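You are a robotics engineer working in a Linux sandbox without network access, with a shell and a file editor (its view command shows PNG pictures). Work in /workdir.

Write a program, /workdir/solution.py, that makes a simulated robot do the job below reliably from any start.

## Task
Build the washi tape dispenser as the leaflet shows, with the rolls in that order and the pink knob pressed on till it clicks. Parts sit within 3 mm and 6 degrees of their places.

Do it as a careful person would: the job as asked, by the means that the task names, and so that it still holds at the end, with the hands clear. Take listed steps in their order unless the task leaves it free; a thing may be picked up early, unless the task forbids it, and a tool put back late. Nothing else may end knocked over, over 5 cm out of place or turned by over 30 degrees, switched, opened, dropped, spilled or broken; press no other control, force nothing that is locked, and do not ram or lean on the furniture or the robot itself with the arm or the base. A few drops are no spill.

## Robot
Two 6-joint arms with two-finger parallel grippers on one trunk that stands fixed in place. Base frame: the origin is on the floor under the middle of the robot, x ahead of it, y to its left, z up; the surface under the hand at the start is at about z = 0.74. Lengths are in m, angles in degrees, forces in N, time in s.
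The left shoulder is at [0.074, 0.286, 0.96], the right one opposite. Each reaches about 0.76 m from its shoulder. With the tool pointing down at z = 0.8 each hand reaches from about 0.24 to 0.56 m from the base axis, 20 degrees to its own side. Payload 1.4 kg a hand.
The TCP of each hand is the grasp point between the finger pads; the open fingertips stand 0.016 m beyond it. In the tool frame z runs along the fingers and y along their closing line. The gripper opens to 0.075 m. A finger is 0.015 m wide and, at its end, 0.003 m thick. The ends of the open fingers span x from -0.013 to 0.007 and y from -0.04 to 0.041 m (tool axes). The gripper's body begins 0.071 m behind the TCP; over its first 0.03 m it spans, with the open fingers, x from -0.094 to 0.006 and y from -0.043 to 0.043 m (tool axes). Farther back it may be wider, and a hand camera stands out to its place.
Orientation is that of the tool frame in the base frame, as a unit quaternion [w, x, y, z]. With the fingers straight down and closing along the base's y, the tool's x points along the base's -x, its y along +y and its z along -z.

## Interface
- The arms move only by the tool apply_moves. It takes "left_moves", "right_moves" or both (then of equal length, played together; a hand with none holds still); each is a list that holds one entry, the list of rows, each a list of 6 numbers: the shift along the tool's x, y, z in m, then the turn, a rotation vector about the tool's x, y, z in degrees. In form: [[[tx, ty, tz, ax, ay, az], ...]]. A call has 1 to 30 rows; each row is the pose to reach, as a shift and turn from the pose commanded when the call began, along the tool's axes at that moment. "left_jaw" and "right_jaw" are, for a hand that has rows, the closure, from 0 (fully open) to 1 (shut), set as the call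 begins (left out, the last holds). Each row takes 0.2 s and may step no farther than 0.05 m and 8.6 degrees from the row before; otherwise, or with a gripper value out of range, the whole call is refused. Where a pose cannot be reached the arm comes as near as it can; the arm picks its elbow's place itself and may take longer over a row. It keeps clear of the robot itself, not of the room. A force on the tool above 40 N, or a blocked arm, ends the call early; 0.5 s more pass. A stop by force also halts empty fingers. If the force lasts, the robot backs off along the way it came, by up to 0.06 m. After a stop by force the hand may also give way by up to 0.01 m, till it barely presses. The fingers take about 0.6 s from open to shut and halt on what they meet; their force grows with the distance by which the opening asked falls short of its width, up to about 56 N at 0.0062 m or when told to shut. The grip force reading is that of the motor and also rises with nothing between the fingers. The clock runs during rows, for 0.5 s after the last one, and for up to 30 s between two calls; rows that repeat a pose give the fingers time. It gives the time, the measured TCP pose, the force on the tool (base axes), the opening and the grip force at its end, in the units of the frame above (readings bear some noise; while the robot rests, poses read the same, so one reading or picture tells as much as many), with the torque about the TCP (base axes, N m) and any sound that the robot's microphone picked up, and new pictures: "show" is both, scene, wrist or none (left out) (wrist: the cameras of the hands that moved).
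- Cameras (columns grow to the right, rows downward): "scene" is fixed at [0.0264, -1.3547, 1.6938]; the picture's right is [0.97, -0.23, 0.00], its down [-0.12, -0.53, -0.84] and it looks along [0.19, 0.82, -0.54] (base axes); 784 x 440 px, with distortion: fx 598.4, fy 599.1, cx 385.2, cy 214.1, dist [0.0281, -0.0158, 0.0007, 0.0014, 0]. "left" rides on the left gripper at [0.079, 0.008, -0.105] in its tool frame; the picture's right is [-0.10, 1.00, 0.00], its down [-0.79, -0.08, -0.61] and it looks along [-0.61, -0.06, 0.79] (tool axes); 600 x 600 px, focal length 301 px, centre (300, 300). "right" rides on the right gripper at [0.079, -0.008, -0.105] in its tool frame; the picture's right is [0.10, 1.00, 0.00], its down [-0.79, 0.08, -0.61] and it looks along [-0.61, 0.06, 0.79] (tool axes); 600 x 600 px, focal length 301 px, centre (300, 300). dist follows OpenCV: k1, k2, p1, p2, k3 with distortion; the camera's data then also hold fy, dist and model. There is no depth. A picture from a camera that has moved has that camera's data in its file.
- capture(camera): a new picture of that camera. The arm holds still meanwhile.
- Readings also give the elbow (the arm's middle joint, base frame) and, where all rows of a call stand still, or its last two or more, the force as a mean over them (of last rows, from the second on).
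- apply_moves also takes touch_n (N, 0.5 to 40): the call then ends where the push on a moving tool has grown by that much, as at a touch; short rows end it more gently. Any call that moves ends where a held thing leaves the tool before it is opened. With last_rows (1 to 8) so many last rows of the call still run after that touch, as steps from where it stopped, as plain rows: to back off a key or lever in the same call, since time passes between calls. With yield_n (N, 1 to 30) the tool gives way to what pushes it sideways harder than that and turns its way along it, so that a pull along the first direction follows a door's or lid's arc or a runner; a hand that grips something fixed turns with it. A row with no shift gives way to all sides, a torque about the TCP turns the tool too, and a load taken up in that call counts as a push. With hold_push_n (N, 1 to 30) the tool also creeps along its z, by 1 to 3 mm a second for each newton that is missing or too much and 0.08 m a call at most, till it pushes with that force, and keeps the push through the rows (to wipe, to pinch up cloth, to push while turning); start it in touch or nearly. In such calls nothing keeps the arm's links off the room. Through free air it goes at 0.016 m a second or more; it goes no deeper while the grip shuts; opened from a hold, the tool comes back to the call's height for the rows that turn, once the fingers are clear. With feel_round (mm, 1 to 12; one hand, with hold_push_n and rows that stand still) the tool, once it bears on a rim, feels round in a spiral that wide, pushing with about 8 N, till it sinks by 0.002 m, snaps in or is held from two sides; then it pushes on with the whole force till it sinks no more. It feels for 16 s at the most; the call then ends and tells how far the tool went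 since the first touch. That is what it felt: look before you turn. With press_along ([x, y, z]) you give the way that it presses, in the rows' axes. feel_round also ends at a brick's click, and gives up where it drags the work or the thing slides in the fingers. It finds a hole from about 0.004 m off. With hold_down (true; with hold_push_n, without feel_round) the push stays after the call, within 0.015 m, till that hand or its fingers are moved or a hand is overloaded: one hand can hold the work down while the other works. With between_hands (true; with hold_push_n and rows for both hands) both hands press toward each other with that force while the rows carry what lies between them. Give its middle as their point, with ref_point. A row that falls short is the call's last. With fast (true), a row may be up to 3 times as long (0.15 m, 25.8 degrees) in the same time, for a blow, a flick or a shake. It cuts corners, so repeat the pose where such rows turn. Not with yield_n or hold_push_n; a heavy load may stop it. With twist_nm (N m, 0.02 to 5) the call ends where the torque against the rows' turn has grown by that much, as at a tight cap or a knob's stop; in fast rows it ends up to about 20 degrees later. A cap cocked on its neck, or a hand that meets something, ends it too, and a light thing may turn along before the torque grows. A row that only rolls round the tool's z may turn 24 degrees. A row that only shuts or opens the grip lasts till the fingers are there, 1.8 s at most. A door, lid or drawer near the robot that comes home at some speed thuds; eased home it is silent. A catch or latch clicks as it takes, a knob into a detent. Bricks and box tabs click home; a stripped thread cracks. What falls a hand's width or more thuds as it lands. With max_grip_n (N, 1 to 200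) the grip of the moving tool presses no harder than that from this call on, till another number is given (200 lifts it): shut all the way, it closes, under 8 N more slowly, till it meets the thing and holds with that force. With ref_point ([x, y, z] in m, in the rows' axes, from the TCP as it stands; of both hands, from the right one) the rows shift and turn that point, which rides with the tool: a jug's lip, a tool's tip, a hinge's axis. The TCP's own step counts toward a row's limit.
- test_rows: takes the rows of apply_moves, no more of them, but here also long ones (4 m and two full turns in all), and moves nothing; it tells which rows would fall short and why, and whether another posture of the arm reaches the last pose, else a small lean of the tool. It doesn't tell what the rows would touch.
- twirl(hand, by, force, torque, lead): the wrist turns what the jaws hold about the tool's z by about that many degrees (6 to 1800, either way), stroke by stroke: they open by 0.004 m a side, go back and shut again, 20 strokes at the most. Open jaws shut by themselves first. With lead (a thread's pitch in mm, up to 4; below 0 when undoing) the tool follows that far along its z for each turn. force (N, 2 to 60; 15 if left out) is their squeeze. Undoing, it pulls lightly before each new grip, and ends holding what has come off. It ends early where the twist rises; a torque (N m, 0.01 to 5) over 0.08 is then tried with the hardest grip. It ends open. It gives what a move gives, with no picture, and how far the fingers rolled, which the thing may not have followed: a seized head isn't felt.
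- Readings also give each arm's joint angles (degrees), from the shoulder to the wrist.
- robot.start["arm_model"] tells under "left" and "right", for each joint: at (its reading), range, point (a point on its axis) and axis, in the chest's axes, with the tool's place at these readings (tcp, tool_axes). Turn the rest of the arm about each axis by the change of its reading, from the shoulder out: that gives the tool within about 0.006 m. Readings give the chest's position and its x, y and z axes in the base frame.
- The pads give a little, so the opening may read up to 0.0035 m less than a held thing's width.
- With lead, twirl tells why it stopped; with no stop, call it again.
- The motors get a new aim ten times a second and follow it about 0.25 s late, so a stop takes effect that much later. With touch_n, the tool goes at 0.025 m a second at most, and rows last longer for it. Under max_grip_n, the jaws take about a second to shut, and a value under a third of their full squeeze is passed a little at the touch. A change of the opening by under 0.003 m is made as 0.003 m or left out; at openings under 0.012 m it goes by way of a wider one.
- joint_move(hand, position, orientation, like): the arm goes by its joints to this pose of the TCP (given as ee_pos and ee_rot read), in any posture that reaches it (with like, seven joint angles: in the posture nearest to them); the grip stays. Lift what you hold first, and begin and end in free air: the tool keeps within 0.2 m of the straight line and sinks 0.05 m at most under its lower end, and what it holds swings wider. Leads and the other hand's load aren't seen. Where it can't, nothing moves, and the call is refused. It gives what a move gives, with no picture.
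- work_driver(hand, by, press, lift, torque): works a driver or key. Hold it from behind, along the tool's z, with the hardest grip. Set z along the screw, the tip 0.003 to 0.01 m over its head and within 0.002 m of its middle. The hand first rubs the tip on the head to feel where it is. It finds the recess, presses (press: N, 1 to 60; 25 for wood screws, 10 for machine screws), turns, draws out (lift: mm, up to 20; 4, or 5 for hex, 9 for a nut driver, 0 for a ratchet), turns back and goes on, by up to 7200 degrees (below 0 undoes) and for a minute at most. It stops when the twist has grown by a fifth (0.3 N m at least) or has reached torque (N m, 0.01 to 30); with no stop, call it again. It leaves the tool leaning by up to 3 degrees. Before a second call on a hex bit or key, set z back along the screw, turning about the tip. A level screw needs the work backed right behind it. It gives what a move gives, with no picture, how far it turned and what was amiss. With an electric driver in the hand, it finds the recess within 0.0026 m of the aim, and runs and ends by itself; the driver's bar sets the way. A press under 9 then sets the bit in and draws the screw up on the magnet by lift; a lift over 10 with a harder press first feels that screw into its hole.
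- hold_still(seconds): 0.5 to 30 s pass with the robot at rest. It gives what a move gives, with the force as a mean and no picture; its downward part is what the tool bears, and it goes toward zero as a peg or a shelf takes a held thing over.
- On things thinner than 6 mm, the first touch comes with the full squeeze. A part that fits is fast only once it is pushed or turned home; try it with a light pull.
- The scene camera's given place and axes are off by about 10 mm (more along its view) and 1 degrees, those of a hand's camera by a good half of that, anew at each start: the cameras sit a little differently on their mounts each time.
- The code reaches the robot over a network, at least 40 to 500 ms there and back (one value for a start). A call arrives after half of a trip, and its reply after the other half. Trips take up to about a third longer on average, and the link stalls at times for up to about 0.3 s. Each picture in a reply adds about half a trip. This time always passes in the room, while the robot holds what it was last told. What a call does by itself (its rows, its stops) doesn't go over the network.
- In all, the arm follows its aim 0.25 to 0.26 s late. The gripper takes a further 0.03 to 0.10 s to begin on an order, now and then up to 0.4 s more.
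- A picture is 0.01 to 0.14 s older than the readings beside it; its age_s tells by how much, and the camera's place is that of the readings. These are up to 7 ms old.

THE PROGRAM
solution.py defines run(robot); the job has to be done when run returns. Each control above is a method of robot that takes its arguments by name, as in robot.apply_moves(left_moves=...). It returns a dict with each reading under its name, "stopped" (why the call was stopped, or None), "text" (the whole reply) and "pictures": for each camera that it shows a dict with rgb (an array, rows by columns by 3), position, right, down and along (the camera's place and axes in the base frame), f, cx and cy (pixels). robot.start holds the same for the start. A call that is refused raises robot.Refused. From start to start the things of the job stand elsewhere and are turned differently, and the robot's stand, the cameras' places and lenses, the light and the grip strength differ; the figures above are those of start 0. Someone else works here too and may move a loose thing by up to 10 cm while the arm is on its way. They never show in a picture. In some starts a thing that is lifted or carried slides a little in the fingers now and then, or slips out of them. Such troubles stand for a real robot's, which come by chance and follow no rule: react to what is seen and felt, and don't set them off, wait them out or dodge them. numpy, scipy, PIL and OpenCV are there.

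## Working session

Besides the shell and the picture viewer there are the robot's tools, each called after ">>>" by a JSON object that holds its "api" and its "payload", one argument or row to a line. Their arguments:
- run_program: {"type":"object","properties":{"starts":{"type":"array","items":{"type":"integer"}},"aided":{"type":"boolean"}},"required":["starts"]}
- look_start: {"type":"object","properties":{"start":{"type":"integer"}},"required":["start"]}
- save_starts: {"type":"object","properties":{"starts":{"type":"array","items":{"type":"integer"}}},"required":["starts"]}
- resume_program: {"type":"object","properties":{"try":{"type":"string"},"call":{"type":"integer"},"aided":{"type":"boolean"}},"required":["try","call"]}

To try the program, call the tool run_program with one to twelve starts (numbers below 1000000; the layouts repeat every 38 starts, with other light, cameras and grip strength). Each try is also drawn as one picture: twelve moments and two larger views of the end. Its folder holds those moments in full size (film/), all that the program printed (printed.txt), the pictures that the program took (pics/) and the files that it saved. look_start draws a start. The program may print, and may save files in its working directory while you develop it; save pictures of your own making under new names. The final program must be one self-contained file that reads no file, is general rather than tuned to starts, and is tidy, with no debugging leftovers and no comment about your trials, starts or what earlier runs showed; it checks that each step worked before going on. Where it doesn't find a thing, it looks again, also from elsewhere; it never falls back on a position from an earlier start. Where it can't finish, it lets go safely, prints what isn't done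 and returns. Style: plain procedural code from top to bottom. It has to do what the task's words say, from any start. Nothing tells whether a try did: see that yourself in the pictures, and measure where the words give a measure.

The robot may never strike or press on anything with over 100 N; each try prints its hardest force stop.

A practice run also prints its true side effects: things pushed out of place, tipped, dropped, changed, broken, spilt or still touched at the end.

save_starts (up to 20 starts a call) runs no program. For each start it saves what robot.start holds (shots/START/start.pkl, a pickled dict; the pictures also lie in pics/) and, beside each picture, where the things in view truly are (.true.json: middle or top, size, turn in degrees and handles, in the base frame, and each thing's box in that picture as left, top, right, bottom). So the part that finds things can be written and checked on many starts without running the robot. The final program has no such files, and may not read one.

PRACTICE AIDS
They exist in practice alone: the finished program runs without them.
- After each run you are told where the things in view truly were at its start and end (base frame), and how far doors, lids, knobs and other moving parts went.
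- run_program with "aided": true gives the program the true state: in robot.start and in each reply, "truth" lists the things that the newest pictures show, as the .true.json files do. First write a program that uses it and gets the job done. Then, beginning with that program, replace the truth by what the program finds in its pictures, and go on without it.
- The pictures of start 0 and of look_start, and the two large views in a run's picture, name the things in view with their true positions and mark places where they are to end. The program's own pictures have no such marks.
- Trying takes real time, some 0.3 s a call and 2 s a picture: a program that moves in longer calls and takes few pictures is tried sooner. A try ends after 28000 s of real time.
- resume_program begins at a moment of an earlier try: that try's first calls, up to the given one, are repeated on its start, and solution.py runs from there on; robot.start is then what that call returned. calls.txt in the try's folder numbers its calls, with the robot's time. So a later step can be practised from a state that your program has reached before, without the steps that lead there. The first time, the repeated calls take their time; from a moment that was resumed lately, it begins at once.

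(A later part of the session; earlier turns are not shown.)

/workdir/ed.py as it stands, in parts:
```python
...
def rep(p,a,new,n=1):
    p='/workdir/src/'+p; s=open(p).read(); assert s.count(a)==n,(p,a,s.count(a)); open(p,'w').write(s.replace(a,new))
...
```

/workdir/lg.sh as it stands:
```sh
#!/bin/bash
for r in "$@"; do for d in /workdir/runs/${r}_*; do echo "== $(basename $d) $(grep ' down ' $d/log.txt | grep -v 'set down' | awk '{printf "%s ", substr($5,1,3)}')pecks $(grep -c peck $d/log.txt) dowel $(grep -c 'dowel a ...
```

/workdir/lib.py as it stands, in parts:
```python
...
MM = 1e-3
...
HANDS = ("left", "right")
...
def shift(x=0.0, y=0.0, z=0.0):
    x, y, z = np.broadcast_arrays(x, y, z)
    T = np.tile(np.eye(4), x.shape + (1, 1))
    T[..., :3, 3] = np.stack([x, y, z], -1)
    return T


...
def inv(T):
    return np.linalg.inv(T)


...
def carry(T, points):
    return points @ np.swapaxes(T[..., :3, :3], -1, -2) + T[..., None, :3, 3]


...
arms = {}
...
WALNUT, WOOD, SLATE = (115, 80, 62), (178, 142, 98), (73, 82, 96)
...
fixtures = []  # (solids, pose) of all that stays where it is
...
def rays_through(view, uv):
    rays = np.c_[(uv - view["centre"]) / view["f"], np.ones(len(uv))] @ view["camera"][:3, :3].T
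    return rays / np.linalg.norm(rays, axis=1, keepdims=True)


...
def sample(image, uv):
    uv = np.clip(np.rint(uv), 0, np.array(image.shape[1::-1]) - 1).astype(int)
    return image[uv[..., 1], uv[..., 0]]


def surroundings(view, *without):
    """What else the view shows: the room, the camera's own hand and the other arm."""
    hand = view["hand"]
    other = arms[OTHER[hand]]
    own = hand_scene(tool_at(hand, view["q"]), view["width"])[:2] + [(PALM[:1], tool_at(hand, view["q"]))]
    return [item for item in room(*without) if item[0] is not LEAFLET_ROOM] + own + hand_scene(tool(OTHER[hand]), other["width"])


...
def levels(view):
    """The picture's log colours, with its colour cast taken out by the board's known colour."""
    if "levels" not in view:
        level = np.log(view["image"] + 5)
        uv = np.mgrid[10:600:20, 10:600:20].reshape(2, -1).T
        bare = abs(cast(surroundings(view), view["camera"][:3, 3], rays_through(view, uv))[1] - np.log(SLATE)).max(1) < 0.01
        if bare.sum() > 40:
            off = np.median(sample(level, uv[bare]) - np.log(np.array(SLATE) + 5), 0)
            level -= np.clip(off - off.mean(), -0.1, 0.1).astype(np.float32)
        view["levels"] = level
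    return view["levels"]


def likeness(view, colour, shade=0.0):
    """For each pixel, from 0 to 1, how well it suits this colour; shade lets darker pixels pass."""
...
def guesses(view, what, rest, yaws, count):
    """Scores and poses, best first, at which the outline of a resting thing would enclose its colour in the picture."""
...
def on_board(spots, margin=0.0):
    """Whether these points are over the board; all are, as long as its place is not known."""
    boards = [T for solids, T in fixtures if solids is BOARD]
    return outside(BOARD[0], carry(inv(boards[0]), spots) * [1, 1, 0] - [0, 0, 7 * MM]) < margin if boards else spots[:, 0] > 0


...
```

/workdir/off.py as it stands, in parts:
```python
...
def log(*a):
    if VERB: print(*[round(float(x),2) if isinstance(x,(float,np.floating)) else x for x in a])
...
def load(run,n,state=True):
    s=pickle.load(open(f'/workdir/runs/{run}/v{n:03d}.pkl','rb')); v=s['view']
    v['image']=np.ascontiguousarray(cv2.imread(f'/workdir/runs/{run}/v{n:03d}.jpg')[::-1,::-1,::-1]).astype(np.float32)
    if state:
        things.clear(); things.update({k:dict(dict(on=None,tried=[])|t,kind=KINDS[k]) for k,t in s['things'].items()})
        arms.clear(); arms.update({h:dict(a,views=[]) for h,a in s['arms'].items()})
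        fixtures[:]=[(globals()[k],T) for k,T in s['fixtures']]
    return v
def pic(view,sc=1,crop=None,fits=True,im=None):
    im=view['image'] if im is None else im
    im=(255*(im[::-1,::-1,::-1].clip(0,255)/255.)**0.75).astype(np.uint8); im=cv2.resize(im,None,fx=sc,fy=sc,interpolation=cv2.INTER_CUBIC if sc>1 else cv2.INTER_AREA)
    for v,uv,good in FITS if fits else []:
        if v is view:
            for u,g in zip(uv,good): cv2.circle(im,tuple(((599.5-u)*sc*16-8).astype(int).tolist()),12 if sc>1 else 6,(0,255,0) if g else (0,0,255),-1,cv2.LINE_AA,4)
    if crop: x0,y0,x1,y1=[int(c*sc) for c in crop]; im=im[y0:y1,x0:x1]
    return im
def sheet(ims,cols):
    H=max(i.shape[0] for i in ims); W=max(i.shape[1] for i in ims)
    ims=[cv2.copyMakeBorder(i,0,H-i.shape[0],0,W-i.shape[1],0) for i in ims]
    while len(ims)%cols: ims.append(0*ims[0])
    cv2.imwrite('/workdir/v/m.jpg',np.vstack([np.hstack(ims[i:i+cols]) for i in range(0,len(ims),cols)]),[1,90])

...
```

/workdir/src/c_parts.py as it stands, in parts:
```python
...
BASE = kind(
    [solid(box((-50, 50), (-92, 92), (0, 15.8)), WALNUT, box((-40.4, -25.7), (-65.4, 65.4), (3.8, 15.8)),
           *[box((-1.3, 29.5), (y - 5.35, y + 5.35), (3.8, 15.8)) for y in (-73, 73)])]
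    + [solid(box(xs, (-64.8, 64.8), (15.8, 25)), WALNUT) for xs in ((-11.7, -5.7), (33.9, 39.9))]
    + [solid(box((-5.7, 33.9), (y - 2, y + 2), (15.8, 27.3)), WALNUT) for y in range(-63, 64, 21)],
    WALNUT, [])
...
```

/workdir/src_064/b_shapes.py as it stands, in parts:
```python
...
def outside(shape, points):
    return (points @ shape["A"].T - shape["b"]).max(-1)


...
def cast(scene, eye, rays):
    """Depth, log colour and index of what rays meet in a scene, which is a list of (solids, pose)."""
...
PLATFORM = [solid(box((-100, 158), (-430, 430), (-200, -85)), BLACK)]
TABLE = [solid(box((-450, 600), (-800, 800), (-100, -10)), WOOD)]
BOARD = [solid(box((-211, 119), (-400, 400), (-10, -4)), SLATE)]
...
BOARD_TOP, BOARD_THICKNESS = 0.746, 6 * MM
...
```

>>> {"api": "run_program", "payload": {
  "starts": [71001,71003,71006,71009,71012,71014,71018,71021,71024,71027,71031,71035]
}}

```text
start 71001: the program ran to its end; ended at 876 s after 414 calls; force stops 0; side effects: none; picture: runs/067_start71001/film.png
truly, at the start (base frame, m): dispenser cheek middle [0.34, 0.2, 0.773], turned -90.0 degrees; dispenser cheek middle [0.34, -0.14, 0.773], turned -90.0 degrees; patterned roll middle [0.586, -0.183, 0.753], turned -173.0 degrees; patterned roll middle [0.35, 0.355, 0.753], turned 2.0 degrees; patterned roll middle [0.53, -0.257, 0.753], turned -19.0 degrees; patterned roll middle [0.524, 0.201, 0.753], turned 153.0 degrees; patterned roll middle [0.49, -0.169, 0.753], turned 26.0 degrees; patterned roll middle [0.498, 0.395, 0.753], turned -145.0 degrees; dowel middle [0.313, 0.031, 0.767], turned 0.0 degrees; tear bar middle [0.224, -0.22, 0.747], turned 63.0 degrees; end knob middle [0.318, -0.321, 0.755], turned -58.0 degrees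; taping board middle [0.43, 0.03, 0.751], turned -90.0 degrees; dispenser base middle [0.476, 0.03, 0.76], turned -90.0 degrees
truly, at the end (base frame, m): dispenser cheek middle [0.49, 0.103, 0.777], turned -90.0 degrees; dispenser cheek middle [0.49, -0.043, 0.777], turned -90.0 degrees; patterned roll middle [0.489, 0.083, 0.784], turned 179.0 degrees; patterned roll middle [0.489, 0.061, 0.784], turned -1.0 degrees; patterned roll middle [0.491, 0.04, 0.784], turned 179.0 degrees; patterned roll middle [0.489, 0.019, 0.784], turned -2.0 degrees; patterned roll middle [0.49, -0.001, 0.784], turned -2.0 degrees; patterned roll middle [0.491, -0.023, 0.784], turned -2.0 degrees; dowel middle [0.491, 0.034, 0.784], turned 180.0 degrees; tear bar middle [0.443, 0.03, 0.766], turned -90.0 degrees; end knob middle [0.491, -0.058, 0.783], turned 180.0 degrees

start 71003: the program ran to its end; ended at 912 s after 437 calls; force stops 0; side effects: none; picture: runs/067_start71003/film.png
truly, at the start (base frame, m): dispenser cheek middle [0.34, 0.25, 0.773], turned -90.0 degrees; dispenser cheek middle [0.34, -0.09, 0.773], turned -90.0 degrees; patterned roll middle [0.255, -0.226, 0.752], turned -62.0 degrees; patterned roll middle [0.361, 0.304, 0.753], turned -84.0 degrees; patterned roll middle [0.439, -0.217, 0.753], turned -5.0 degrees; patterned roll middle [0.442, 0.215, 0.753], turned -104.0 degrees; patterned roll middle [0.547, -0.067, 0.753], turned 104.0 degrees; patterned roll middle [0.368, 0.422, 0.753], turned -151.0 degrees; dowel middle [0.313, 0.081, 0.767], turned 0.0 degrees; tear bar middle [0.235, 0.227, 0.747], turned 96.0 degrees; end knob middle [0.429, -0.043, 0.755], turned 3.0 degrees; taping board middle [0.43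, 0.08, 0.751], turned -90.0 degrees; dispenser base middle [0.476, 0.08, 0.76], turned -90.0 degrees; tape dispenser leaflet middle [0.713, 0.065, 0.873], turned -89.0 degrees
truly, at the end (base frame, m): dispenser cheek middle [0.49, 0.153, 0.777], turned -90.0 degrees; dispenser cheek middle [0.49, 0.008, 0.777], turned -90.0 degrees; patterned roll middle [0.491, 0.133, 0.784], turned -2.0 degrees; patterned roll middle [0.49, 0.112, 0.784], turned 178.0 degrees; patterned roll middle [0.491, 0.091, 0.784], turned -180.0 degrees; patterned roll middle [0.491, 0.07, 0.784], turned -1.0 degrees; patterned roll middle [0.489, 0.048, 0.784], turned -1.0 degrees; patterned roll middle [0.49, 0.028, 0.784], turned -179.0 degrees; dowel middle [0.49, 0.085, 0.783], turned 0.0 degrees; tear bar middle [0.443, 0.08, 0.766], turned -90.0 degrees; end knob middle [0.489, -0.007, 0.783], turned 180.0 degrees

start 71006: the program ran to its end; ended at 24 s after 15 calls; force stops 0; side effects: none; picture: runs/067_start71006/film.png
truly, at the start (base frame, m): dispenser cheek middle [0.34, 0.2, 0.773], turned -90.0 degrees; dispenser cheek middle [0.34, -0.14, 0.773], turned -90.0 degrees; patterned roll middle [0.538, -0.121, 0.753], turned -107.0 degrees; patterned roll middle [0.349, 0.328, 0.753], turned 115.0 degrees; patterned roll middle [0.428, -0.31, 0.753], turned 112.0 degrees; patterned roll middle [0.581, 0.157, 0.753], turned -101.0 degrees; patterned roll middle [0.36, -0.198, 0.753], turned -17.0 degrees; patterned roll middle [0.269, 0.185, 0.753], turned 42.0 degrees; dowel middle [0.313, 0.031, 0.767], turned 0.0 degrees; tear bar middle [0.4, 0.112, 0.762], turned 93.0 degrees; end knob middle [0.302, -0.287, 0.755], turned -107.0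 degrees; taping board middle [0.43, 0.03, 0.751], turned -90.0 degrees; dispenser base middle [0.476, 0.03, 0.76], turned -90.0 degrees
truly, at the end (base frame, m): dispenser cheek middle [0.34, 0.2, 0.773], turned -90.0 degrees; dispenser cheek middle [0.34, -0.14, 0.773], turned -90.0 degrees; patterned roll middle [0.538, -0.121, 0.753], turned -107.0 degrees; patterned roll middle [0.349, 0.328, 0.753], turned 115.0 degrees; patterned roll middle [0.428, -0.31, 0.753], turned 112.0 degrees; patterned roll middle [0.581, 0.157, 0.753], turned -101.0 degrees; patterned roll middle [0.36, -0.198, 0.753], turned -17.0 degrees; patterned roll middle [0.269, 0.185, 0.753], turned 42.0 degrees; dowel middle [0.313, 0.031, 0.767], turned 0.0 degrees; tear bar middle [0.4, 0.112, 0.762], turned 93.0 degrees; end knob middle [0.302, -0.287, 0.755], turned -107.0 degrees
Stopped, as the dispenser's base is not in sight. Not in place: left cheek, right cheek, red, orange, yellow, green, blue, purple, dowel, knob, bar

start 71009: the program ran to its end; ended at 986 s after 433 calls; force stops 0; side effects: none; picture: runs/067_start71009/film.png
truly, at the start (base frame, m): dispenser cheek middle [0.44, 0.1, 0.773], turned -90.0 degrees; dispenser cheek middle [0.44, -0.24, 0.773], turned -90.0 degrees; patterned roll middle [0.675, -0.17, 0.753], turned 119.0 degrees; patterned roll middle [0.399, 0.198, 0.753], turned -102.0 degrees; patterned roll middle [0.487, -0.386, 0.753], turned -130.0 degrees; patterned roll middle [0.443, 0.279, 0.753], turned -8.0 degrees; patterned roll middle [0.633, -0.326, 0.753], turned -4.0 degrees; patterned roll middle [0.601, 0.242, 0.753], turned -125.0 degrees; dowel middle [0.413, -0.069, 0.767], turned 0.0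 degrees; tear bar middle [0.517, 0.111, 0.762], turned 119.0 degrees; end knob middle [0.513, -0.264, 0.755], turned -76.0 degrees; taping board middle [0.53, -0.07, 0.751], turned -90.0 degrees; dispenser base middle [0.576, -0.07, 0.76], turned -90.0 degrees
truly, at the end (base frame, m): dispenser cheek middle [0.59, 0.003, 0.777], turned -90.0 degrees; dispenser cheek middle [0.591, -0.142, 0.777], turned -90.0 degrees; patterned roll middle [0.591, -0.017, 0.784], turned -1.0 degrees; patterned roll middle [0.591, -0.039, 0.784], turned 180.0 degrees; patterned roll middle [0.591, -0.059, 0.785], turned 179.0 degrees; patterned roll middle [0.591, -0.081, 0.784], turned 179.0 degrees; patterned roll middle [0.591, -0.101, 0.784], turned -1.0 degrees; patterned roll middle [0.59, -0.122, 0.785], turned 0.0 degrees; dowel middle [0.592, -0.065, 0.784], turned 0.0 degrees; tear bar middle [0.544, -0.07, 0.766], turned 90.0 degrees; end knob middle [0.592, -0.156, 0.783], turned -180.0 degrees

start 71012: the program ran to its end; ended at 859 s after 412 calls; force stops 0; side effects: none; picture: runs/067_start71012/film.png
truly, at the start (base frame, m): dispenser cheek middle [0.29, 0.25, 0.773], turned -90.0 degrees; dispenser cheek middle [0.29, -0.09, 0.773], turned -90.0 degrees; patterned roll middle [0.52, -0.176, 0.753], turned -147.0 degrees; patterned roll middle [0.436, 0.42, 0.753], turned -173.0 degrees; patterned roll middle [0.321, -0.21, 0.753], turned -150.0 degrees; patterned roll middle [0.322, 0.336, 0.753], turned 13.0 degrees; patterned roll middle [0.317, 0.101, 0.753], turned -175.0 degrees; patterned roll middle [0.338, 0.431, 0.753], turned -27.0 degrees; dowel middle [0.263, 0.081, 0.767], turned 0.0 degrees; tear bar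 middle [0.217, -0.186, 0.762], turned 65.0 degrees; end knob middle [0.221, -0.067, 0.755], turned 75.0 degrees; taping board middle [0.38, 0.08, 0.751], turned -90.0 degrees; dispenser base middle [0.426, 0.08, 0.76], turned -90.0 degrees; tape dispenser leaflet middle [0.698, 0.026, 0.873], turned -90.0 degrees
truly, at the end (base frame, m): dispenser cheek middle [0.441, 0.153, 0.777], turned -90.0 degrees; dispenser cheek middle [0.441, 0.008, 0.777], turned -90.0 degrees; patterned roll middle [0.44, 0.133, 0.784], turned -1.0 degrees; patterned roll middle [0.439, 0.112, 0.784], turned -1.0 degrees; patterned roll middle [0.44, 0.091, 0.785], turned 1.0 degrees; patterned roll middle [0.441, 0.07, 0.784], turned -2.0 degrees; patterned roll middle [0.441, 0.05, 0.784], turned 0.0 degrees; patterned roll middle [0.441, 0.028, 0.784], turned -180.0 degrees; dowel middle [0.441, 0.085, 0.783], turned 0.0 degrees; tear bar middle [0.393, 0.08, 0.766], turned 90.0 degrees; end knob middle [0.441, -0.006, 0.783], turned 180.0 degrees; taping board middle [0.38, 0.08, 0.751], turned -90.0 degrees

start 71014: the program ran to its end; ended at 901 s after 439 calls; force stops 0; side effects: none; picture: runs/067_start71014/film.png
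truly, at the start (base frame, m): dispenser cheek middle [0.34, 0.25, 0.773], turned -90.0 degrees; dispenser cheek middle [0.34, -0.09, 0.773], turned -90.0 degrees; patterned roll middle [0.329, -0.049, 0.753], turned 90.0 degrees; patterned roll middle [0.393, 0.435, 0.753], turned -89.0 degrees; patterned roll middle [0.418, -0.235, 0.753], turned -107.0 degrees; patterned roll middle [0.254, 0.119, 0.751], turned 167.0 degrees; patterned roll middle [0.273, -0.259, 0.753], turned -67.0 degrees; patterned roll middle [0.502, 0.439, 0.753], turned 4.0 degrees; dowel middle [0.313, 0.081, 0.767], turned 0.0 degrees; tear bar middle [0.578, 0.014, 0.762], turned -89.0 degrees; end knob middle [0.548, -0.103, 0.755], turned 23.0 degrees; taping board middle [0.43, 0.08, 0.751], turned -90.0 degrees; dispenser base middle [0.476, 0.08, 0.76], turned -90.0 degrees
truly, at the end (base frame, m): dispenser cheek middle [0.491, 0.152, 0.777], turned -90.0 degrees; dispenser cheek middle [0.49, 0.007, 0.777], turned -90.0 degrees; patterned roll middle [0.49, 0.132, 0.784], turned -2.0 degrees; patterned roll middle [0.49, 0.111, 0.784], turned 178.0 degrees; patterned roll middle [0.49, 0.091, 0.784], turned 180.0 degrees; patterned roll middle [0.49, 0.069, 0.785], turned -2.0 degrees; patterned roll middle [0.49, 0.049, 0.784], turned -1.0 degrees; patterned roll middle [0.49, 0.027, 0.785], turned -1.0 degrees; dowel middle [0.492, 0.084, 0.784], turned 0.0 degrees; tear bar middle [0.443, 0.08, 0.766], turned 90.0 degrees; end knob middle [0.491, -0.008, 0.784], turned 180.0 degrees

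start 71018: the program ran to its end; ended at 809 s after 381 calls; force stops 0; side effects: none; picture: runs/067_start71018/film.png
truly, at the start (base frame, m): dispenser cheek middle [0.44, 0.15, 0.773], turned -90.0 degrees; dispenser cheek middle [0.44, -0.19, 0.773], turned -90.0 degrees; patterned roll middle [0.607, -0.347, 0.753], turned 80.0 degrees; patterned roll middle [0.571, 0.299, 0.753], turned -73.0 degrees; patterned roll middle [0.488, -0.381, 0.753], turned -20.0 degrees; patterned roll middle [0.555, 0.125, 0.753], turned 36.0 degrees; patterned roll middle [0.353, -0.096, 0.751], turned 22.0 degrees; patterned roll middle [0.412, 0.197, 0.753], turned -171.0 degrees; dowel middle [0.413, -0.019, 0.767], turned 0.0 degrees; tear bar middle [0.542, -0.247, 0.762], turned 142.0 degrees; end knob middle [0.632, -0.174, 0.755], turned 124.0 degrees; taping board middle [0.53, -0.02, 0.751], turned -90.0 degrees; dispenser base middle [0.576, -0.02, 0.76], turned -90.0 degrees
truly, at the end (base frame, m): dispenser cheek middle [0.591, 0.052, 0.777], turned -90.0 degrees; dispenser cheek middle [0.59, -0.094, 0.777], turned -90.0 degrees; patterned roll middle [0.59, 0.032, 0.784], turned -1.0 degrees; patterned roll middle [0.591, 0.011, 0.784], turned -2.0 degrees; patterned roll middle [0.59, -0.01, 0.785], turned -2.0 degrees; patterned roll middle [0.591, -0.031, 0.784], turned 178.0 degrees; patterned roll middle [0.591, -0.052, 0.784], turned -1.0 degrees; patterned roll middle [0.59, -0.073, 0.784], turned 0.0 degrees; dowel middle [0.591, -0.017, 0.784], turned 0.0 degrees; tear bar middle [0.543, -0.02, 0.766], turned -90.0 degrees; end knob middle [0.59, -0.109, 0.783], turned 0.0 degrees

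start 71021: the program ran to its end; ended at 930 s after 378 calls; force stops 0; side effects: none; picture: runs/067_start71021/film.png
truly, at the start (base frame, m): dispenser cheek middle [0.39, 0.15, 0.773], turned -90.0 degrees; dispenser cheek middle [0.39, -0.19, 0.773], turned -90.0 degrees; patterned roll middle [0.548, -0.317, 0.753], turned 101.0 degrees; patterned roll middle [0.596, 0.165, 0.753], turned 41.0 degrees; patterned roll middle [0.339, -0.288, 0.753], turned -178.0 degrees; patterned roll middle [0.347, 0.289, 0.753], turned 73.0 degrees; patterned roll middle [0.552, -0.172, 0.753], turned 17.0 degrees; patterned roll middle [0.431, 0.214, 0.753], turned -106.0 degrees; dowel middle [0.363, -0.019, 0.767], turned 0.0 degrees; tear bar middle [0.638, -0.076, 0.762], turned -108.0 degrees; end knob middle [0.611, -0.276, 0.755], turned 33.0 degrees; taping board middle [0.48, -0.02, 0.751], turned -90.0 degrees; dispenser base middle [0.526, -0.02, 0.76], turned -90.0 degrees
truly, at the end (base frame, m): dispenser cheek middle [0.54, 0.053, 0.777], turned -90.0 degrees; dispenser cheek middle [0.54, -0.093, 0.777], turned -90.0 degrees; patterned roll middle [0.54, 0.032, 0.784], turned -1.0 degrees; patterned roll middle [0.541, 0.011, 0.784], turned 179.0 degrees; patterned roll middle [0.539, -0.009, 0.784], turned -1.0 degrees; patterned roll middle [0.541, -0.03, 0.784], turned 180.0 degrees; patterned roll middle [0.54, -0.052, 0.784], turned 0.0 degrees; patterned roll middle [0.541, -0.072, 0.784], turned -180.0 degrees; dowel middle [0.54, -0.016, 0.784], turned 0.0 degrees; tear bar middle [0.493, -0.02, 0.766], turned -90.0 degrees; end knob middle [0.54, -0.108, 0.783], turned 0.0 degrees

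start 71024: the program ran to its end; ended at 866 s after 427 calls; force stops 0; side effects: none; picture: runs/067_start71024/film.png
truly, at the start (base frame, m): dispenser cheek middle [0.34, 0.25, 0.773], turned -90.0 degrees; dispenser cheek middle [0.34, -0.09, 0.773], turned -90.0 degrees; patterned roll middle [0.561, -0.058, 0.753], turned 104.0 degrees; patterned roll middle [0.257, 0.302, 0.752], turned -168.0 degrees; patterned roll middle [0.43, -0.076, 0.753], turned 86.0 degrees; patterned roll middle [0.463, 0.445, 0.753], turned 80.0 degrees; patterned roll middle [0.577, 0.204, 0.753], turned 180.0 degrees; patterned roll middle [0.541, 0.404, 0.753], turned 176.0 degrees; dowel middle [0.313, 0.081, 0.767], turned 0.0 degrees; tear bar middle [0.375, 0.08, 0.762], turned -90.0 degrees; end knob middle [0.57, -0.213, 0.755], turned 129.0 degrees; taping board middle [0.43, 0.08, 0.751], turned -90.0 degrees; dispenser base middle [0.476, 0.08, 0.76], turned -90.0 degrees
truly, at the end (base frame, m): dispenser cheek middle [0.491, 0.152, 0.777], turned -90.0 degrees; dispenser cheek middle [0.491, 0.006, 0.777], turned -90.0 degrees; patterned roll middle [0.49, 0.132, 0.784], turned 179.0 degrees; patterned roll middle [0.49, 0.111, 0.784], turned -2.0 degrees; patterned roll middle [0.49, 0.09, 0.784], turned -1.0 degrees; patterned roll middle [0.492, 0.069, 0.784], turned 178.0 degrees; patterned roll middle [0.491, 0.047, 0.784], turned 0.0 degrees; patterned roll middle [0.49, 0.027, 0.784], turned 1.0 degrees; dowel middle [0.492, 0.083, 0.784], turned 0.0 degrees; tear bar middle [0.444, 0.079, 0.766], turned -90.0 degrees; end knob middle [0.492, -0.009, 0.783], turned 0.0 degrees

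start 71027: the program ran to its end; ended at 1168 s after 575 calls; force stops 1, the hardest at 40 N; side effects: none; picture: runs/067_start71027/film.png
truly, at the start (base frame, m): dispenser cheek middle [0.29, 0.3, 0.773], turned -90.0 degrees; dispenser cheek middle [0.29, -0.04, 0.773], turned -90.0 degrees; patterned roll middle [0.205, -0.135, 0.752], turned -87.0 degrees; patterned roll middle [0.413, 0.368, 0.753], turned 81.0 degrees; patterned roll middle [0.516, -0.04, 0.753], turned -37.0 degrees; patterned roll middle [0.519, 0.238, 0.753], turned -10.0 degrees; patterned roll middle [0.538, -0.146, 0.753], turned -120.0 degrees; patterned roll middle [0.53, 0.408, 0.753], turned -114.0 degrees; dowel middle [0.263, 0.131, 0.767], turned 0.0 degrees; tear bar middle [0.325, 0.13, 0.762], turned -90.0 degrees; end knob middle [0.294, -0.134, 0.755], turned -105.0 degrees; taping board middle [0.38, 0.13, 0.751], turned -90.0 degrees; dispenser base middle [0.426, 0.13, 0.76], turned -90.0 degrees; tape dispenser leaflet middle [0.67, 0.115, 0.873], turned -91.0 degrees
truly, at the end (base frame, m): dispenser cheek middle [0.441, 0.203, 0.777], turned -90.0 degrees; dispenser cheek middle [0.442, 0.057, 0.777], turned -90.0 degrees; patterned roll middle [0.442, 0.182, 0.784], turned -1.0 degrees; patterned roll middle [0.441, 0.161, 0.784], turned 178.0 degrees; patterned roll middle [0.441, 0.14, 0.784], turned 178.0 degrees; patterned roll middle [0.442, 0.119, 0.784], turned -180.0 degrees; patterned roll middle [0.442, 0.098, 0.784], turned -180.0 degrees; patterned roll middle [0.441, 0.078, 0.785], turned 0.0 degrees; dowel middle [0.442, 0.134, 0.784], turned -180.0 degrees; tear bar middle [0.394, 0.13, 0.766], turned -90.0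 degrees; end knob middle [0.442, 0.042, 0.783], turned 0.0 degrees; taping board middle [0.38, 0.13, 0.751], turned -90.0 degrees; dispenser base middle [0.427, 0.13, 0.76], turned -90.0 degrees

start 71031: the program ran to its end; ended at 832 s after 366 calls; force stops 0; side effects: none; picture: runs/067_start71031/film.png
truly, at the start (base frame, m): dispenser cheek middle [0.39, 0.15, 0.773], turned -90.0 degrees; dispenser cheek middle [0.39, -0.19, 0.773], turned -90.0 degrees; patterned roll middle [0.628, 0.0, 0.753], turned -37.0 degrees; patterned roll middle [0.519, 0.226, 0.753], turned 169.0 degrees; patterned roll middle [0.494, -0.299, 0.753], turned 117.0 degrees; patterned roll middle [0.514, 0.316, 0.753], turned -9.0 degrees; patterned roll middle [0.307, 0.045, 0.752], turned 96.0 degrees; patterned roll middle [0.357, 0.233, 0.753], turned 5.0 degrees; dowel middle [0.363, -0.019, 0.767], turned 0.0 degrees; tear bar middle [0.35, -0.15, 0.762], turned -168.0 degrees; end knob middle [0.619, -0.206, 0.755], turned -24.0 degrees; taping board middle [0.48, -0.02, 0.751], turned -90.0 degrees; dispenser base middle [0.526, -0.02, 0.76], turned -90.0 degrees
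truly, at the end (base frame, m): dispenser cheek middle [0.541, 0.052, 0.777], turned -90.0 degrees; dispenser cheek middle [0.54, -0.093, 0.777], turned -90.0 degrees; patterned roll middle [0.539, 0.032, 0.784], turned -2.0 degrees; patterned roll middle [0.541, 0.011, 0.784], turned 178.0 degrees; patterned roll middle [0.539, -0.01, 0.784], turned -1.0 degrees; patterned roll middle [0.541, -0.031, 0.784], turned 178.0 degrees; patterned roll middle [0.539, -0.052, 0.784], turned 179.0 degrees; patterned roll middle [0.541, -0.073, 0.784], turned 179.0 degrees; dowel middle [0.54, -0.017, 0.784], turned 0.0 degrees; tear bar middle [0.493, -0.02, 0.766], turned -90.0 degrees; end knob middle [0.54, -0.109, 0.783], turned 180.0 degrees

start 71035: the program ran to its end; ended at 778 s after 360 calls; force stops 0; side effects: none; picture: runs/067_start71035/film.png
truly, at the start (base frame, m): dispenser cheek middle [0.29, 0.15, 0.773], turned -90.0 degrees; dispenser cheek middle [0.29, -0.19, 0.773], turned -90.0 degrees; patterned roll middle [0.378, -0.169, 0.753], turned 59.0 degrees; patterned roll middle [0.418, 0.285, 0.753], turned -174.0 degrees; patterned roll middle [0.368, -0.265, 0.753], turned -103.0 degrees; patterned roll middle [0.272, 0.284, 0.753], turned 168.0 degrees; patterned roll middle [0.231, -0.235, 0.753], turned 83.0 degrees; patterned roll middle [0.537, 0.16, 0.753], turned 114.0 degrees; dowel middle [0.263, -0.019, 0.767], turned 0.0 degrees; tear bar middle [0.533, -0.292, 0.762], turned 16.0 degrees; end knob middle [0.342, -0.363, 0.755], turned 144.0 degrees; taping board middle [0.38, -0.02, 0.751], turned -90.0 degrees; dispenser base middle [0.426, -0.02, 0.76], turned -90.0 degrees
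truly, at the end (base frame, m): dispenser cheek middle [0.44, 0.053, 0.777], turned -90.0 degrees; dispenser cheek middle [0.44, -0.093, 0.777], turned -90.0 degrees; patterned roll middle [0.44, 0.032, 0.785], turned -1.0 degrees; patterned roll middle [0.44, 0.011, 0.784], turned -1.0 degrees; patterned roll middle [0.441, -0.01, 0.784], turned -1.0 degrees; patterned roll middle [0.441, -0.031, 0.784], turned -1.0 degrees; patterned roll middle [0.44, -0.052, 0.784], turned 0.0 degrees; patterned roll middle [0.44, -0.073, 0.784], turned 0.0 degrees; dowel middle [0.439, -0.016, 0.784], turned 0.0 degrees; tear bar middle [0.393, -0.02, 0.766], turned 90.0 degrees; end knob middle [0.439, -0.108, 0.783], turned -180.0 degrees
```

```bash
cd /workdir; N=12 ./lg.sh 067 | grep -v "slipped out\|is not where it was\|has moved"; cut -c1-150 runs/067_start71006/log.txt | head -30; sed -n 1,146p src/f_survey.py; ls runs/067_start71006/v*.jpg
```

```text
== 067_start71001 lef rig red ora yel gre blu pur bar pecks 1 dowel 7
[374] FAILED the bar lies the other way round
== 067_start71003 lef rig red ora yel gre blu pur bar pecks 1 dowel 7
[411] FAILED out of reach
== 067_start71006 pecks 0 dowel 0
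[12] GAVE UP the dispenser's base is not in sight
Stopped, as the dispenser's base is not in sight. Not in place: left cheek, right cheek, red, orange, yellow, green, blue, purple, dowel, knob, bar
== 067_start71009 lef rig red ora yel gre blu pur bar pecks 3 dowel 10
[216] FAILED out of reach
[226] FAILED the fingers missed the green
[404] TEXT left ['heard: snap', 'stopped in row 7 (left hand): the arm was blocked; the commanded pose is now 
[405] TEXT right ['heard: snap', 'stopped in row 7 (left hand): the arm was blocked; the commanded pose is now
== 067_start71012 lef rig red ora yel gre blu pur bar pecks 1 dowel 7
[339] TEXT right ['right hand out of reach, approached as far as the arm can: row 3 (row 3: joint 6 at its end
[340] FAILED out of reach
== 067_start71014 lef rig rig red ora yel gre blu pur bar pecks 1 dowel 8
== 067_start71018 lef rig red ora yel gre blu pur bar pecks 1 dowel 7
== 067_start71021 lef rig red ora yel gre blu pur bar pecks 1 dowel 7
== 067_start71024 lef lef rig red ora yel gre blu pur bar pecks 1 dowel 7
[358] TEXT right ['right hand out of reach, approached as far as the arm can: row 2 (row 2: joint 6 at its end
[359] FAILED out of reach
== 067_start71027 lef rig rig rig red ora yel gre blu pur bar pecks 2 dowel 25
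[340] FAILED the fingers missed the dowel
[384] TEXT right ['stopped in row 20 (right hand): the force on the tool passed its limit at 40 N (the reading
[384] FAILED stopped on the way: stopped in row 20 (right hand): the force on the tool passed its limit at 40 
[394] FAILED something lies where the dowel was to be set down
== 067_start71031 lef rig red ora yel gre blu pur bar pecks 1 dowel 7
== 067_start71035 lef rig red ora yel gre blu pur bar pecks 1 dowel 7
[5 7s 17r] VIEW 0 left
[5 7s 17r] first base view 0
[8 11s 26r] VIEW 1 left
[8 11s 26r] first base view 0
[10 16s 36r] VIEW 2 left
[10 16s 36r] first base view 0
[12 19s 46r] VIEW 3 left
[12 19s 46r] first base view 0
[12 19s 46r] GAVE UP the dispenser's base is not in sight


# ---------------------------------------------------------------- calibration
# The readings are off by joint offsets, a shifted foot and a shifted camera. The open fingers in the picture tell
# where the camera sits, and pictures of the dispenser's base from several sides tell the rest.

def begin(robot):
    start = robot.start
    for hand in HANDS:
        axes, picture = start["arm_model"][hand]["point"], start["pictures"][hand]
        foot = shift(*(np.array(start["chest position"]) + [axes[0][0], axes[0][1], axes[1][2]]))
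        mount = inv(read_pose(start, hand)) @ read_camera(picture)
        arms[hand] = dict(foot=foot, true_foot=foot, offsets=np.zeros(6), mount=mount, given_mount=mount, q=np.zeros(6),
                          park=angles(inv(foot) @ shift(0.28, 0.47 * SIDE[hand], 0.97) @ DOWN), views=[])
    note(start)
    kinds = {"base": BASE, "dowel": DOWEL, "left cheek": CHEEK, "right cheek": CHEEK, "bar": BAR, "knob": KNOB, **ROLLS}
    things.update({name: dict(kind=what, on=None, pose=None, last=shift(0.4, 0, BOARD_TOP), tried=[]) for name, what in kinds.items()})
    fixtures[:] = [(PLATFORM, shift(z=arms["left"]["foot"][2, 3])), (TABLE, shift(0.6, 0, BOARD_TOP))]
    for hand in HANDS:
        take_aim(robot, hand)


def place_base(T):
    things["base"].update(pose=T, seen=True)
    fixtures[2:] = [(BOARD, T)] + [(LEAFLET_ROOM, T @ shift(0.145, y, -BOARD_THICKNESS)) for y in (-0.2, 0.2)]


def rough_base(view, expected):
    """The base's pose in a view whose camera may be some degrees off."""
    X = inv(view["camera"]) @ expected
    sight = X[:3, 3] / np.linalg.norm(X[:3, 3])
    grid = np.arange(-0.17, 0.171, 0.012)
    turns = products(products(turn(0, grid), turn(1, grid)), np.array([pose(np.r_[0, 0, 0, sight * a * DEG]) for a in (-7, -3.5, 0, 3.5, 7)]))
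    others = surroundings(view, "base")[-6:]
    ranges = shift(*np.outer(X[:3, 3], (-0.12, -0.06, 0, 0.06, 0.12))) @ X
    best = best_of(view, BASE["solids"], expected, view["camera"] @ products(turns, ranges), [(BOARD, expected)] + others), 0
    for pockets in (0, 0, 1, -1):
        start = best[0] @ shift(y=pockets * POCKET_PITCH)
        found = fit(view, BASE["solids"], start, [(BOARD, start)] + others, (30, 30, 30, 6, 6, 6), reaches=(16, 10, 6, 3, 3))
        best = max(best, found, key=lambda item: item[1])
        if best[1] > 0.93:
            break
    return best


def look_from(robot, hand, T):
    """The view from a tool pose, or None if the arm does not get there."""
    try:
        travel(robot, hand, T)
    except Failed:
        return None
    return snap(robot, hand)


def find_base(robot, hand):
    for x, y, pitch in ((0.38, 0.06, 18), (0.46, 0.0, 25), (0.36, 0.2, 15), (0.3, -0.03, 10)):
        view = look_from(robot, hand, shift(x, y * SIDE[hand], 0.98) @ ry(-pitch) @ DOWN)
        if view is None:
            continue
        found = [rough_base(view, T) for _, T in guesses(view, BASE, shift(z=BOARD_TOP), range(-10, 11, 5), 2)]
        T, share = max(found, key=lambda item: item[1], default=(None, 0))
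        log("first base view", share)
        if share > 0.8:
            arms[hand]["views"].append(dict(view, base=inv(view["camera"]) @ T))
            return T
    raise Failed("the dispenser's base is not in sight")


def base_views(hand, count):
    """Tool poses that show the base, as unlike each other as the arm allows."""
    turns = products(products(rz(np.arange(-100, 101, 20)), ry(-np.arange(-10, 51, 15))), rx([-25, 0, 25]) @ DOWN)
    tools = shift(*things["base"]["pose"][:3, 3]) @ products(turns, shift(x=[-0.015, -0.03], z=[-0.12, -0.19]))
    q = angles_for(hand, tools)
    q = q[(leeway(hand, q) > 8) & (tools[:, 2, 3] > BOARD_TOP + 0.10)]
    q = q[arm_clearance(hand, q, FULL_OPENING, obstacles(hand)) > 0.025]
    chosen = [arms[hand]["q"]]
    for _ in range(count):
        chosen.append(q[np.linalg.norm((q[:, None] - chosen) * [2, 1, 1, 1, 1.5, 0.7], axis=2).min(1).argmax()])
    return tool_at(hand, np.array(sorted(chosen[1:], key=lambda q: q[5])))


def calibrate_mount(hand, views):
    """The camera's place on the hand, from the fingers' outline in the mean of some views."""
    arm = arms[hand]
    view = dict(views[0], image=np.mean([view["image"] for view in views], 0), camera=arm["given_mount"])
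    shapes = [[hull(body["corners"] / MM + [0, s * view["width"] / 2 / MM, 0]) for body in FINGERS[s]] for s in (1, -1)]
    tips, roots = [[solid(shape, BLACK) for finger in shapes for shape in finger[part]] for part in (slice(2), slice(2, 3))]
    across, along = np.arange(-14, 15) * MM, np.arange(-20, 21, 2) * MM
    shifts = view["camera"] @ shift(*np.meshgrid(across, across, along)).reshape(-1, 4, 4) @ inv(view["camera"])
    T = best_of(view, tips, shift(), shifts, [(roots + PALM[:1], shift())])
    T, share = fit(view, tips, shift(), [(roots + PALM[:1], T)], (6, 6, 8, 0.4, 0.4, 0.4), reaches=(5, 3, 3), start=T)
    arm["finger_mount"] = inv(T) @ arm["given_mount"] if share > 0.5 else None
    log("mount", hand, share, unpose(inv(arm["given_mount"]) @ inv(T) @ arm["given_mount"]) / ([MM] * 3 + [DEG] * 3))


def calibrate():
    """Fits both arms' errors and the base's place to all views of the base."""
    base = things["base"]["pose"]
    scale = np.r_[np.tile([3 * DEG] * 6 + [9 * MM] * 3 + [0.4 * DEG] * 3 + [4 * MM] * 3 + [0.5 * DEG] * 3, 2), 0.1, 0.1, 10 * DEG]
    hands = [hand for hand in HANDS if arms[hand]["views"]]
    angles_seen = {hand: np.array([view["q"] for view in arms[hand]["views"]]) for hand in hands}
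    bases_seen = {hand: np.array([view["base"] for view in arms[hand]["views"]]) for hand in hands}

    def adopt(x):
        for hand, errors in zip(HANDS, (x * scale)[:36].reshape(2, 3, 6)):
            arm = arms[hand]
            arm.update(offsets=errors[0], true_foot=arm["foot"] @ pose(errors[1]), mount=arm["given_mount"] @ pose(errors[2]))
        dx, dy, yaw = (x * scale)[36:]
        return shift(base[0, 3] + dx, base[1, 3] + dy, BOARD_TOP) @ turn(2, yaw)

    def misfit(x):
        T, misses = adopt(x), [x]
        for hand in hands:
            arm = arms[hand]
            seen = tool_at(hand, angles_seen[hand]) @ arm["mount"] @ bases_seen[hand]
            misses.append((unpose(inv(T) @ seen) / ([1.0 * MM] * 3 + [0.3 * DEG] * 3)).ravel())
            if arm.get("finger_mount") is not None:
                misses.append(unpose(inv(arm["mount"]) @ arm["finger_mount"]) / ([0.7 * MM] * 3 + [0.3 * DEG] * 3))
        return np.concatenate(misses)

    result = least_squares(misfit, np.zeros(39), loss="soft_l1", f_scale=2.0, max_nfev=25)
    place_base(adopt(result.x))
    log("calibrated", np.sqrt(np.mean(result.fun[39:] ** 2)), things["base"]["pose"][:3, 3] / MM)


def calibrate_arm(robot, hand):
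    arm = arms[hand]
    T = find_base(robot, hand)
    if things["base"]["pose"] is None:
        place_base(shift(T[0, 3], T[1, 3], BOARD_TOP))
    calibrate()
    views = []
    for target in base_views(hand, 6):
        view = look_from(robot, hand, target)
        if view is None:
            continue
        views.append(view)
        T, share = rough_base(view, things["base"]["pose"])
        log("base view", share)
        if share > 0.8:
            arm["views"].append(dict(view, base=inv(view["camera"]) @ T))
            calibrate()
    calibrate_mount(hand, views)
    calibrate()


runs/067_start71006/v000.jpg
runs/067_start71006/v001.jpg
runs/067_start71006/v002.jpg
runs/067_start71006/v003.jpg
```

```bash
cd /workdir && cat > /tmp/t1.py <<'E'
exec(open('/workdir/off.py').read())
ims=[]
for n in range(4):
    v=load('067_start71006',n)
    ims.append(pic(v,0.7))
for n in range(4):
    v=load('067_start71006',n)
    ims.append(pic(v,0.7,im=np.dstack([likeness(v,WALNUT)*255]*3).astype(np.float32)))
    print(np.median(v['image'].reshape(-1,3),0))
print(WALNUT,SLATE)
sheet(ims,4)
E
python3 /tmp/t1.py
```

```text
[57. 76. 92.]
[56. 74. 87.]
[56. 71. 81.]
[57. 74. 85.]
(115, 80, 62) (73, 82, 96)
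```

View /workdir/v/m.jpg

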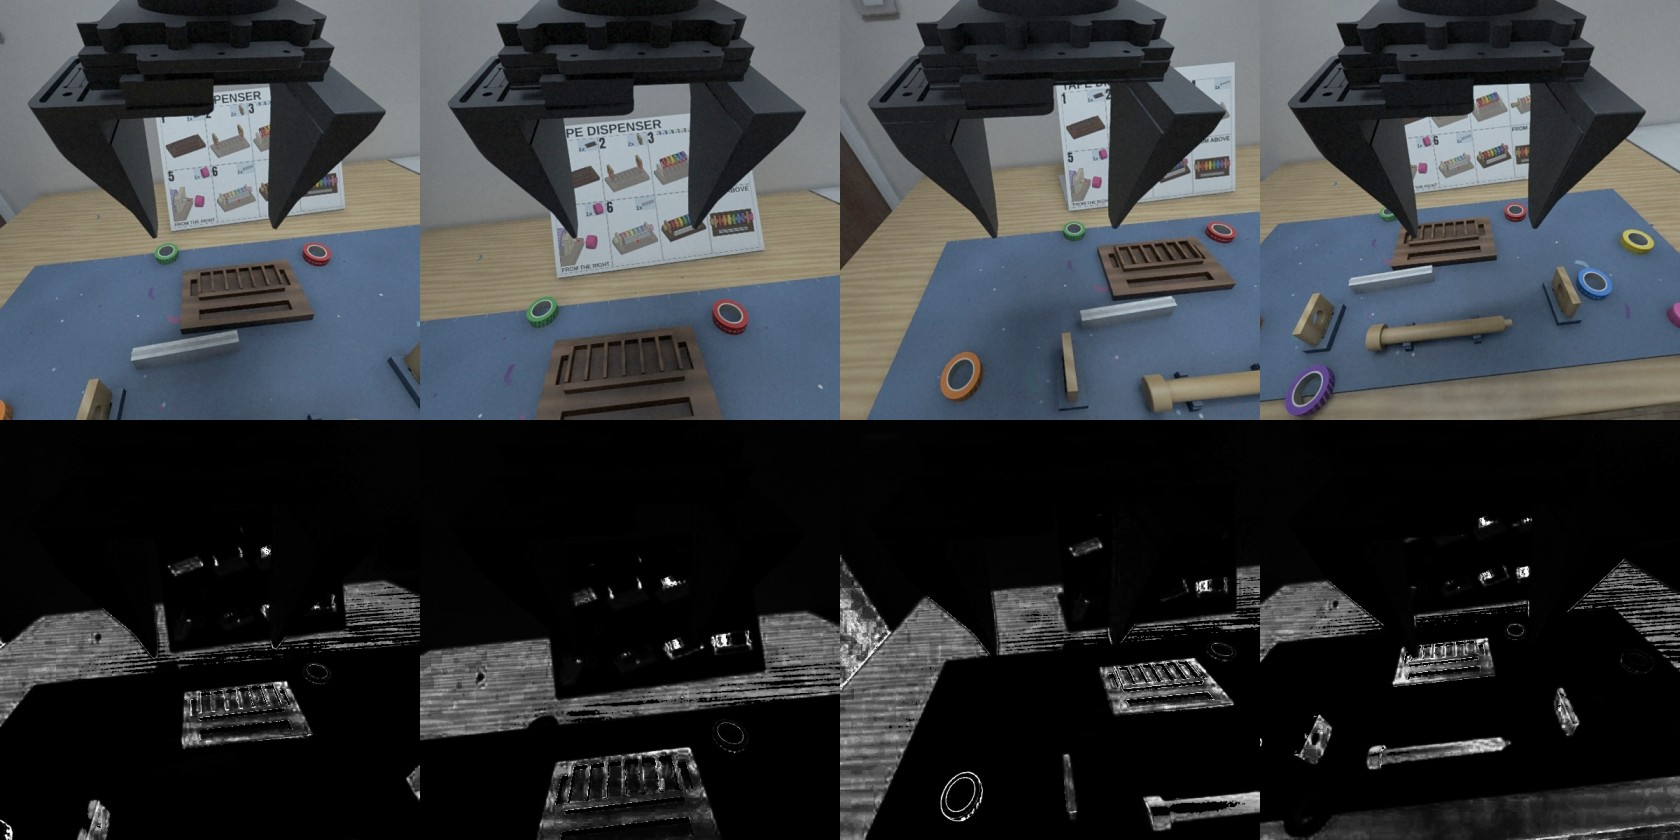

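```bash
cd /workdir && python3 - <<'E'
exec(open('/workdir/ed.py').read())
rep(E,'''        bare = abs(cast(surroundings(view), view["camera"][:3, 3], rays_through(view, uv))[1] - np.log(SLATE)).max(1) < 0.01
        if bare.sum() > 40:
            off = np.median(sample(level, uv[bare]) - np.log(np.array(SLATE) + 5), 0)
            level -= np.clip(off - off.mean(), -0.1, 0.1).astype(np.float32)
''','''        offs = sample(level, uv) - np.log(np.array(SLATE) + 5)
        offs -= offs.mean(1, keepdims=True)
        bare = abs(cast(surroundings(view), view["camera"][:3, 3], rays_through(view, uv))[1] - np.log(SLATE)).max(1) < 0.01
        bare &= abs(offs).max(1) < 0.25
        if bare.sum() > 40:
            level -= np.median(offs[bare], 0).astype(np.float32)
''')
rep(E,'''    """Whether these points are over the board; all are, as long as its place is not known."""
    boards = [T for solids, T in fixtures if solids is BOARD]
    return outside(BOARD[0], carry(inv(boards[0]), spots) * [1, 1, 0] - [0, 0, 7 * MM]) < margin if boards else spots[:, 0] > 0
''','''    return outside(BOARD[0], carry(inv(fixtures[2][1]), spots) * [1, 1, 0] - [0, 0, 7 * MM]) < margin
''')
rep(F,'''    fixtures[:] = [(PLATFORM, shift(z=arms["left"]["foot"][2, 3])), (TABLE, shift(0.6, 0, BOARD_TOP))]
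''','''    fixtures[:] = [(PLATFORM, shift(z=arms["left"]["foot"][2, 3])), (TABLE, shift(0.6, 0, BOARD_TOP)), (BOARD, shift(0.55, 0, BOARD_TOP))]
''')
E
python3 build.py; grep -n "^BOARD\|^TABLE\|^SLATE\|SLATE" src/b_shapes.py; grep -n "fixtures\[" src/*.py | cut -c1-110; cat > /tmp/t4.py <<'E'
exec(open('/workdir/off.py').read())
import glob,re
rows=[]
for d in sorted(glob.glob('/workdir/runs/0[4-6]*_start*')):
    run=d.split('/')[-1]
    if not os.path.exists(d+'/log.txt'): continue
    s=open(d+'/log.txt').read().split('STATE')[0]
    if 'first base view' not in s: continue
    vs=re.findall(r'VIEW (\d+) (\w+)',s)
    for h in HANDS:
        ns=[int(n) for n,g in vs if g==h]
        if not ns or not os.path.exists(d+'/v%03d.jpg'%ns[0]): continue
        try: v=load(run,ns[0])
        except Exception as e: continue
        if len(fixtures)<3: fixtures.append((BOARD,shift(0.55,0,BOARD_TOP)))
        off=(np.log(v['image']+5)-levels(v))[0,0]
        g=guesses(v,BASE,shift(z=BOARD_TOP),range(-10,11,5),2)
        rows.append((g[0][0] if g else 0,run,h,off,np.median(v['image'][:250].mean(2))))
print(len(rows)); O=np.array([r[3] for r in rows]); print(np.percentile(O,[0,1,10,50,90,99,100],axis=0).round(2)); print('no correction',(abs(O).max(1)==0).sum())
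print(np.percentile([r[0] for r in rows],[0,2,10,50]).round(2))
for r in sorted(rows,key=lambda r:r[0])[:8]: print(round(r[0],2),r[1],r[2],r[3].round(2),round(r[4]))
print([(round(r[0],2),r[3].round(2)) for r in rows if '71006' in r[1]])
E
timeout 570 python3 /tmp/t4.py
```

```text
107:WALNUT, WOOD, SLATE = (115, 80, 62), (178, 142, 98), (73, 82, 96)
125:TABLE = [solid(box((-450, 600), (-800, 800), (-100, -10)), WOOD)]
126:BOARD = [solid(box((-211, 119), (-400, 400), (-10, -4)), SLATE)]
129:BOARD_TOP, BOARD_THICKNESS = 0.746, 6 * MM
src/e_vision.py:220:    return outside(BOARD[0], carry(inv(fixtures[2][1]), spots) * [1, 1, 0] - [0, 0, 7 * MM
src/f_survey.py:18:    fixtures[:] = [(PLATFORM, shift(z=arms["left"]["foot"][2, 3])), (TABLE, shift(0.6, 0, B
src/f_survey.py:25:    fixtures[2:] = [(BOARD, T)] + [(LEAFLET_ROOM, T @ shift(0.145, y, -BOARD_THICKNESS)) fo
src/f_survey.py:192:    x, y, _ = fixtures[2][1][:3, 3]
src/f_survey.py:205:    fixtures[3:] = [(LEAFLET_ROOM, candidates[np.argmax(scores)])]
src/f_survey.py:206:    log("leaflet", dp(inv(base) @ fixtures[3][1]))
src/g_plan.py:93:            cost[hand_clearance(tools, opening, fixtures[:1]) < 0] = np.inf
src/g_plan.py:122:    able = own_side & np.isfinite(cost) & (hand_clearance(tools, 0, fixtures[:1]) > 0.008)
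src/h_hands.py:532:    cramped = arm_clearance(hand, arm["q"], arm["width"], fixtures[:1]) < 0.01
262
[[-0.16 -0.03 -0.11]
 [-0.11 -0.02 -0.06]
 [-0.07 -0.01 -0.03]
 [-0.02  0.    0.02]
 [ 0.02  0.01  0.07]
 [ 0.06  0.02  0.11]
 [ 0.13  0.02  0.14]]
no correction 0
[0.66 0.73 0.8  0.89]
0.66 053_start271 right [-0.   -0.    0.01] 92
0.68 052_start271 right [-0.   -0.    0.01] 92
0.71 065_start5077 left [-0.06 -0.    0.07] 150
0.71 067_start71001 left [ 0.04  0.01 -0.05] 150
0.73 064_start5077 left [-0.06 -0.    0.07] 150
0.73 065_start500009 right [ 0.06  0.01 -0.07] 77
0.74 067_start71027 right [ 0.    0.01 -0.01] 75
0.74 051_start251 right [-0.02  0.01  0.01] 71
[(np.float32(0.93), array([-0.16,  0.01,  0.14], dtype=float32))]
```

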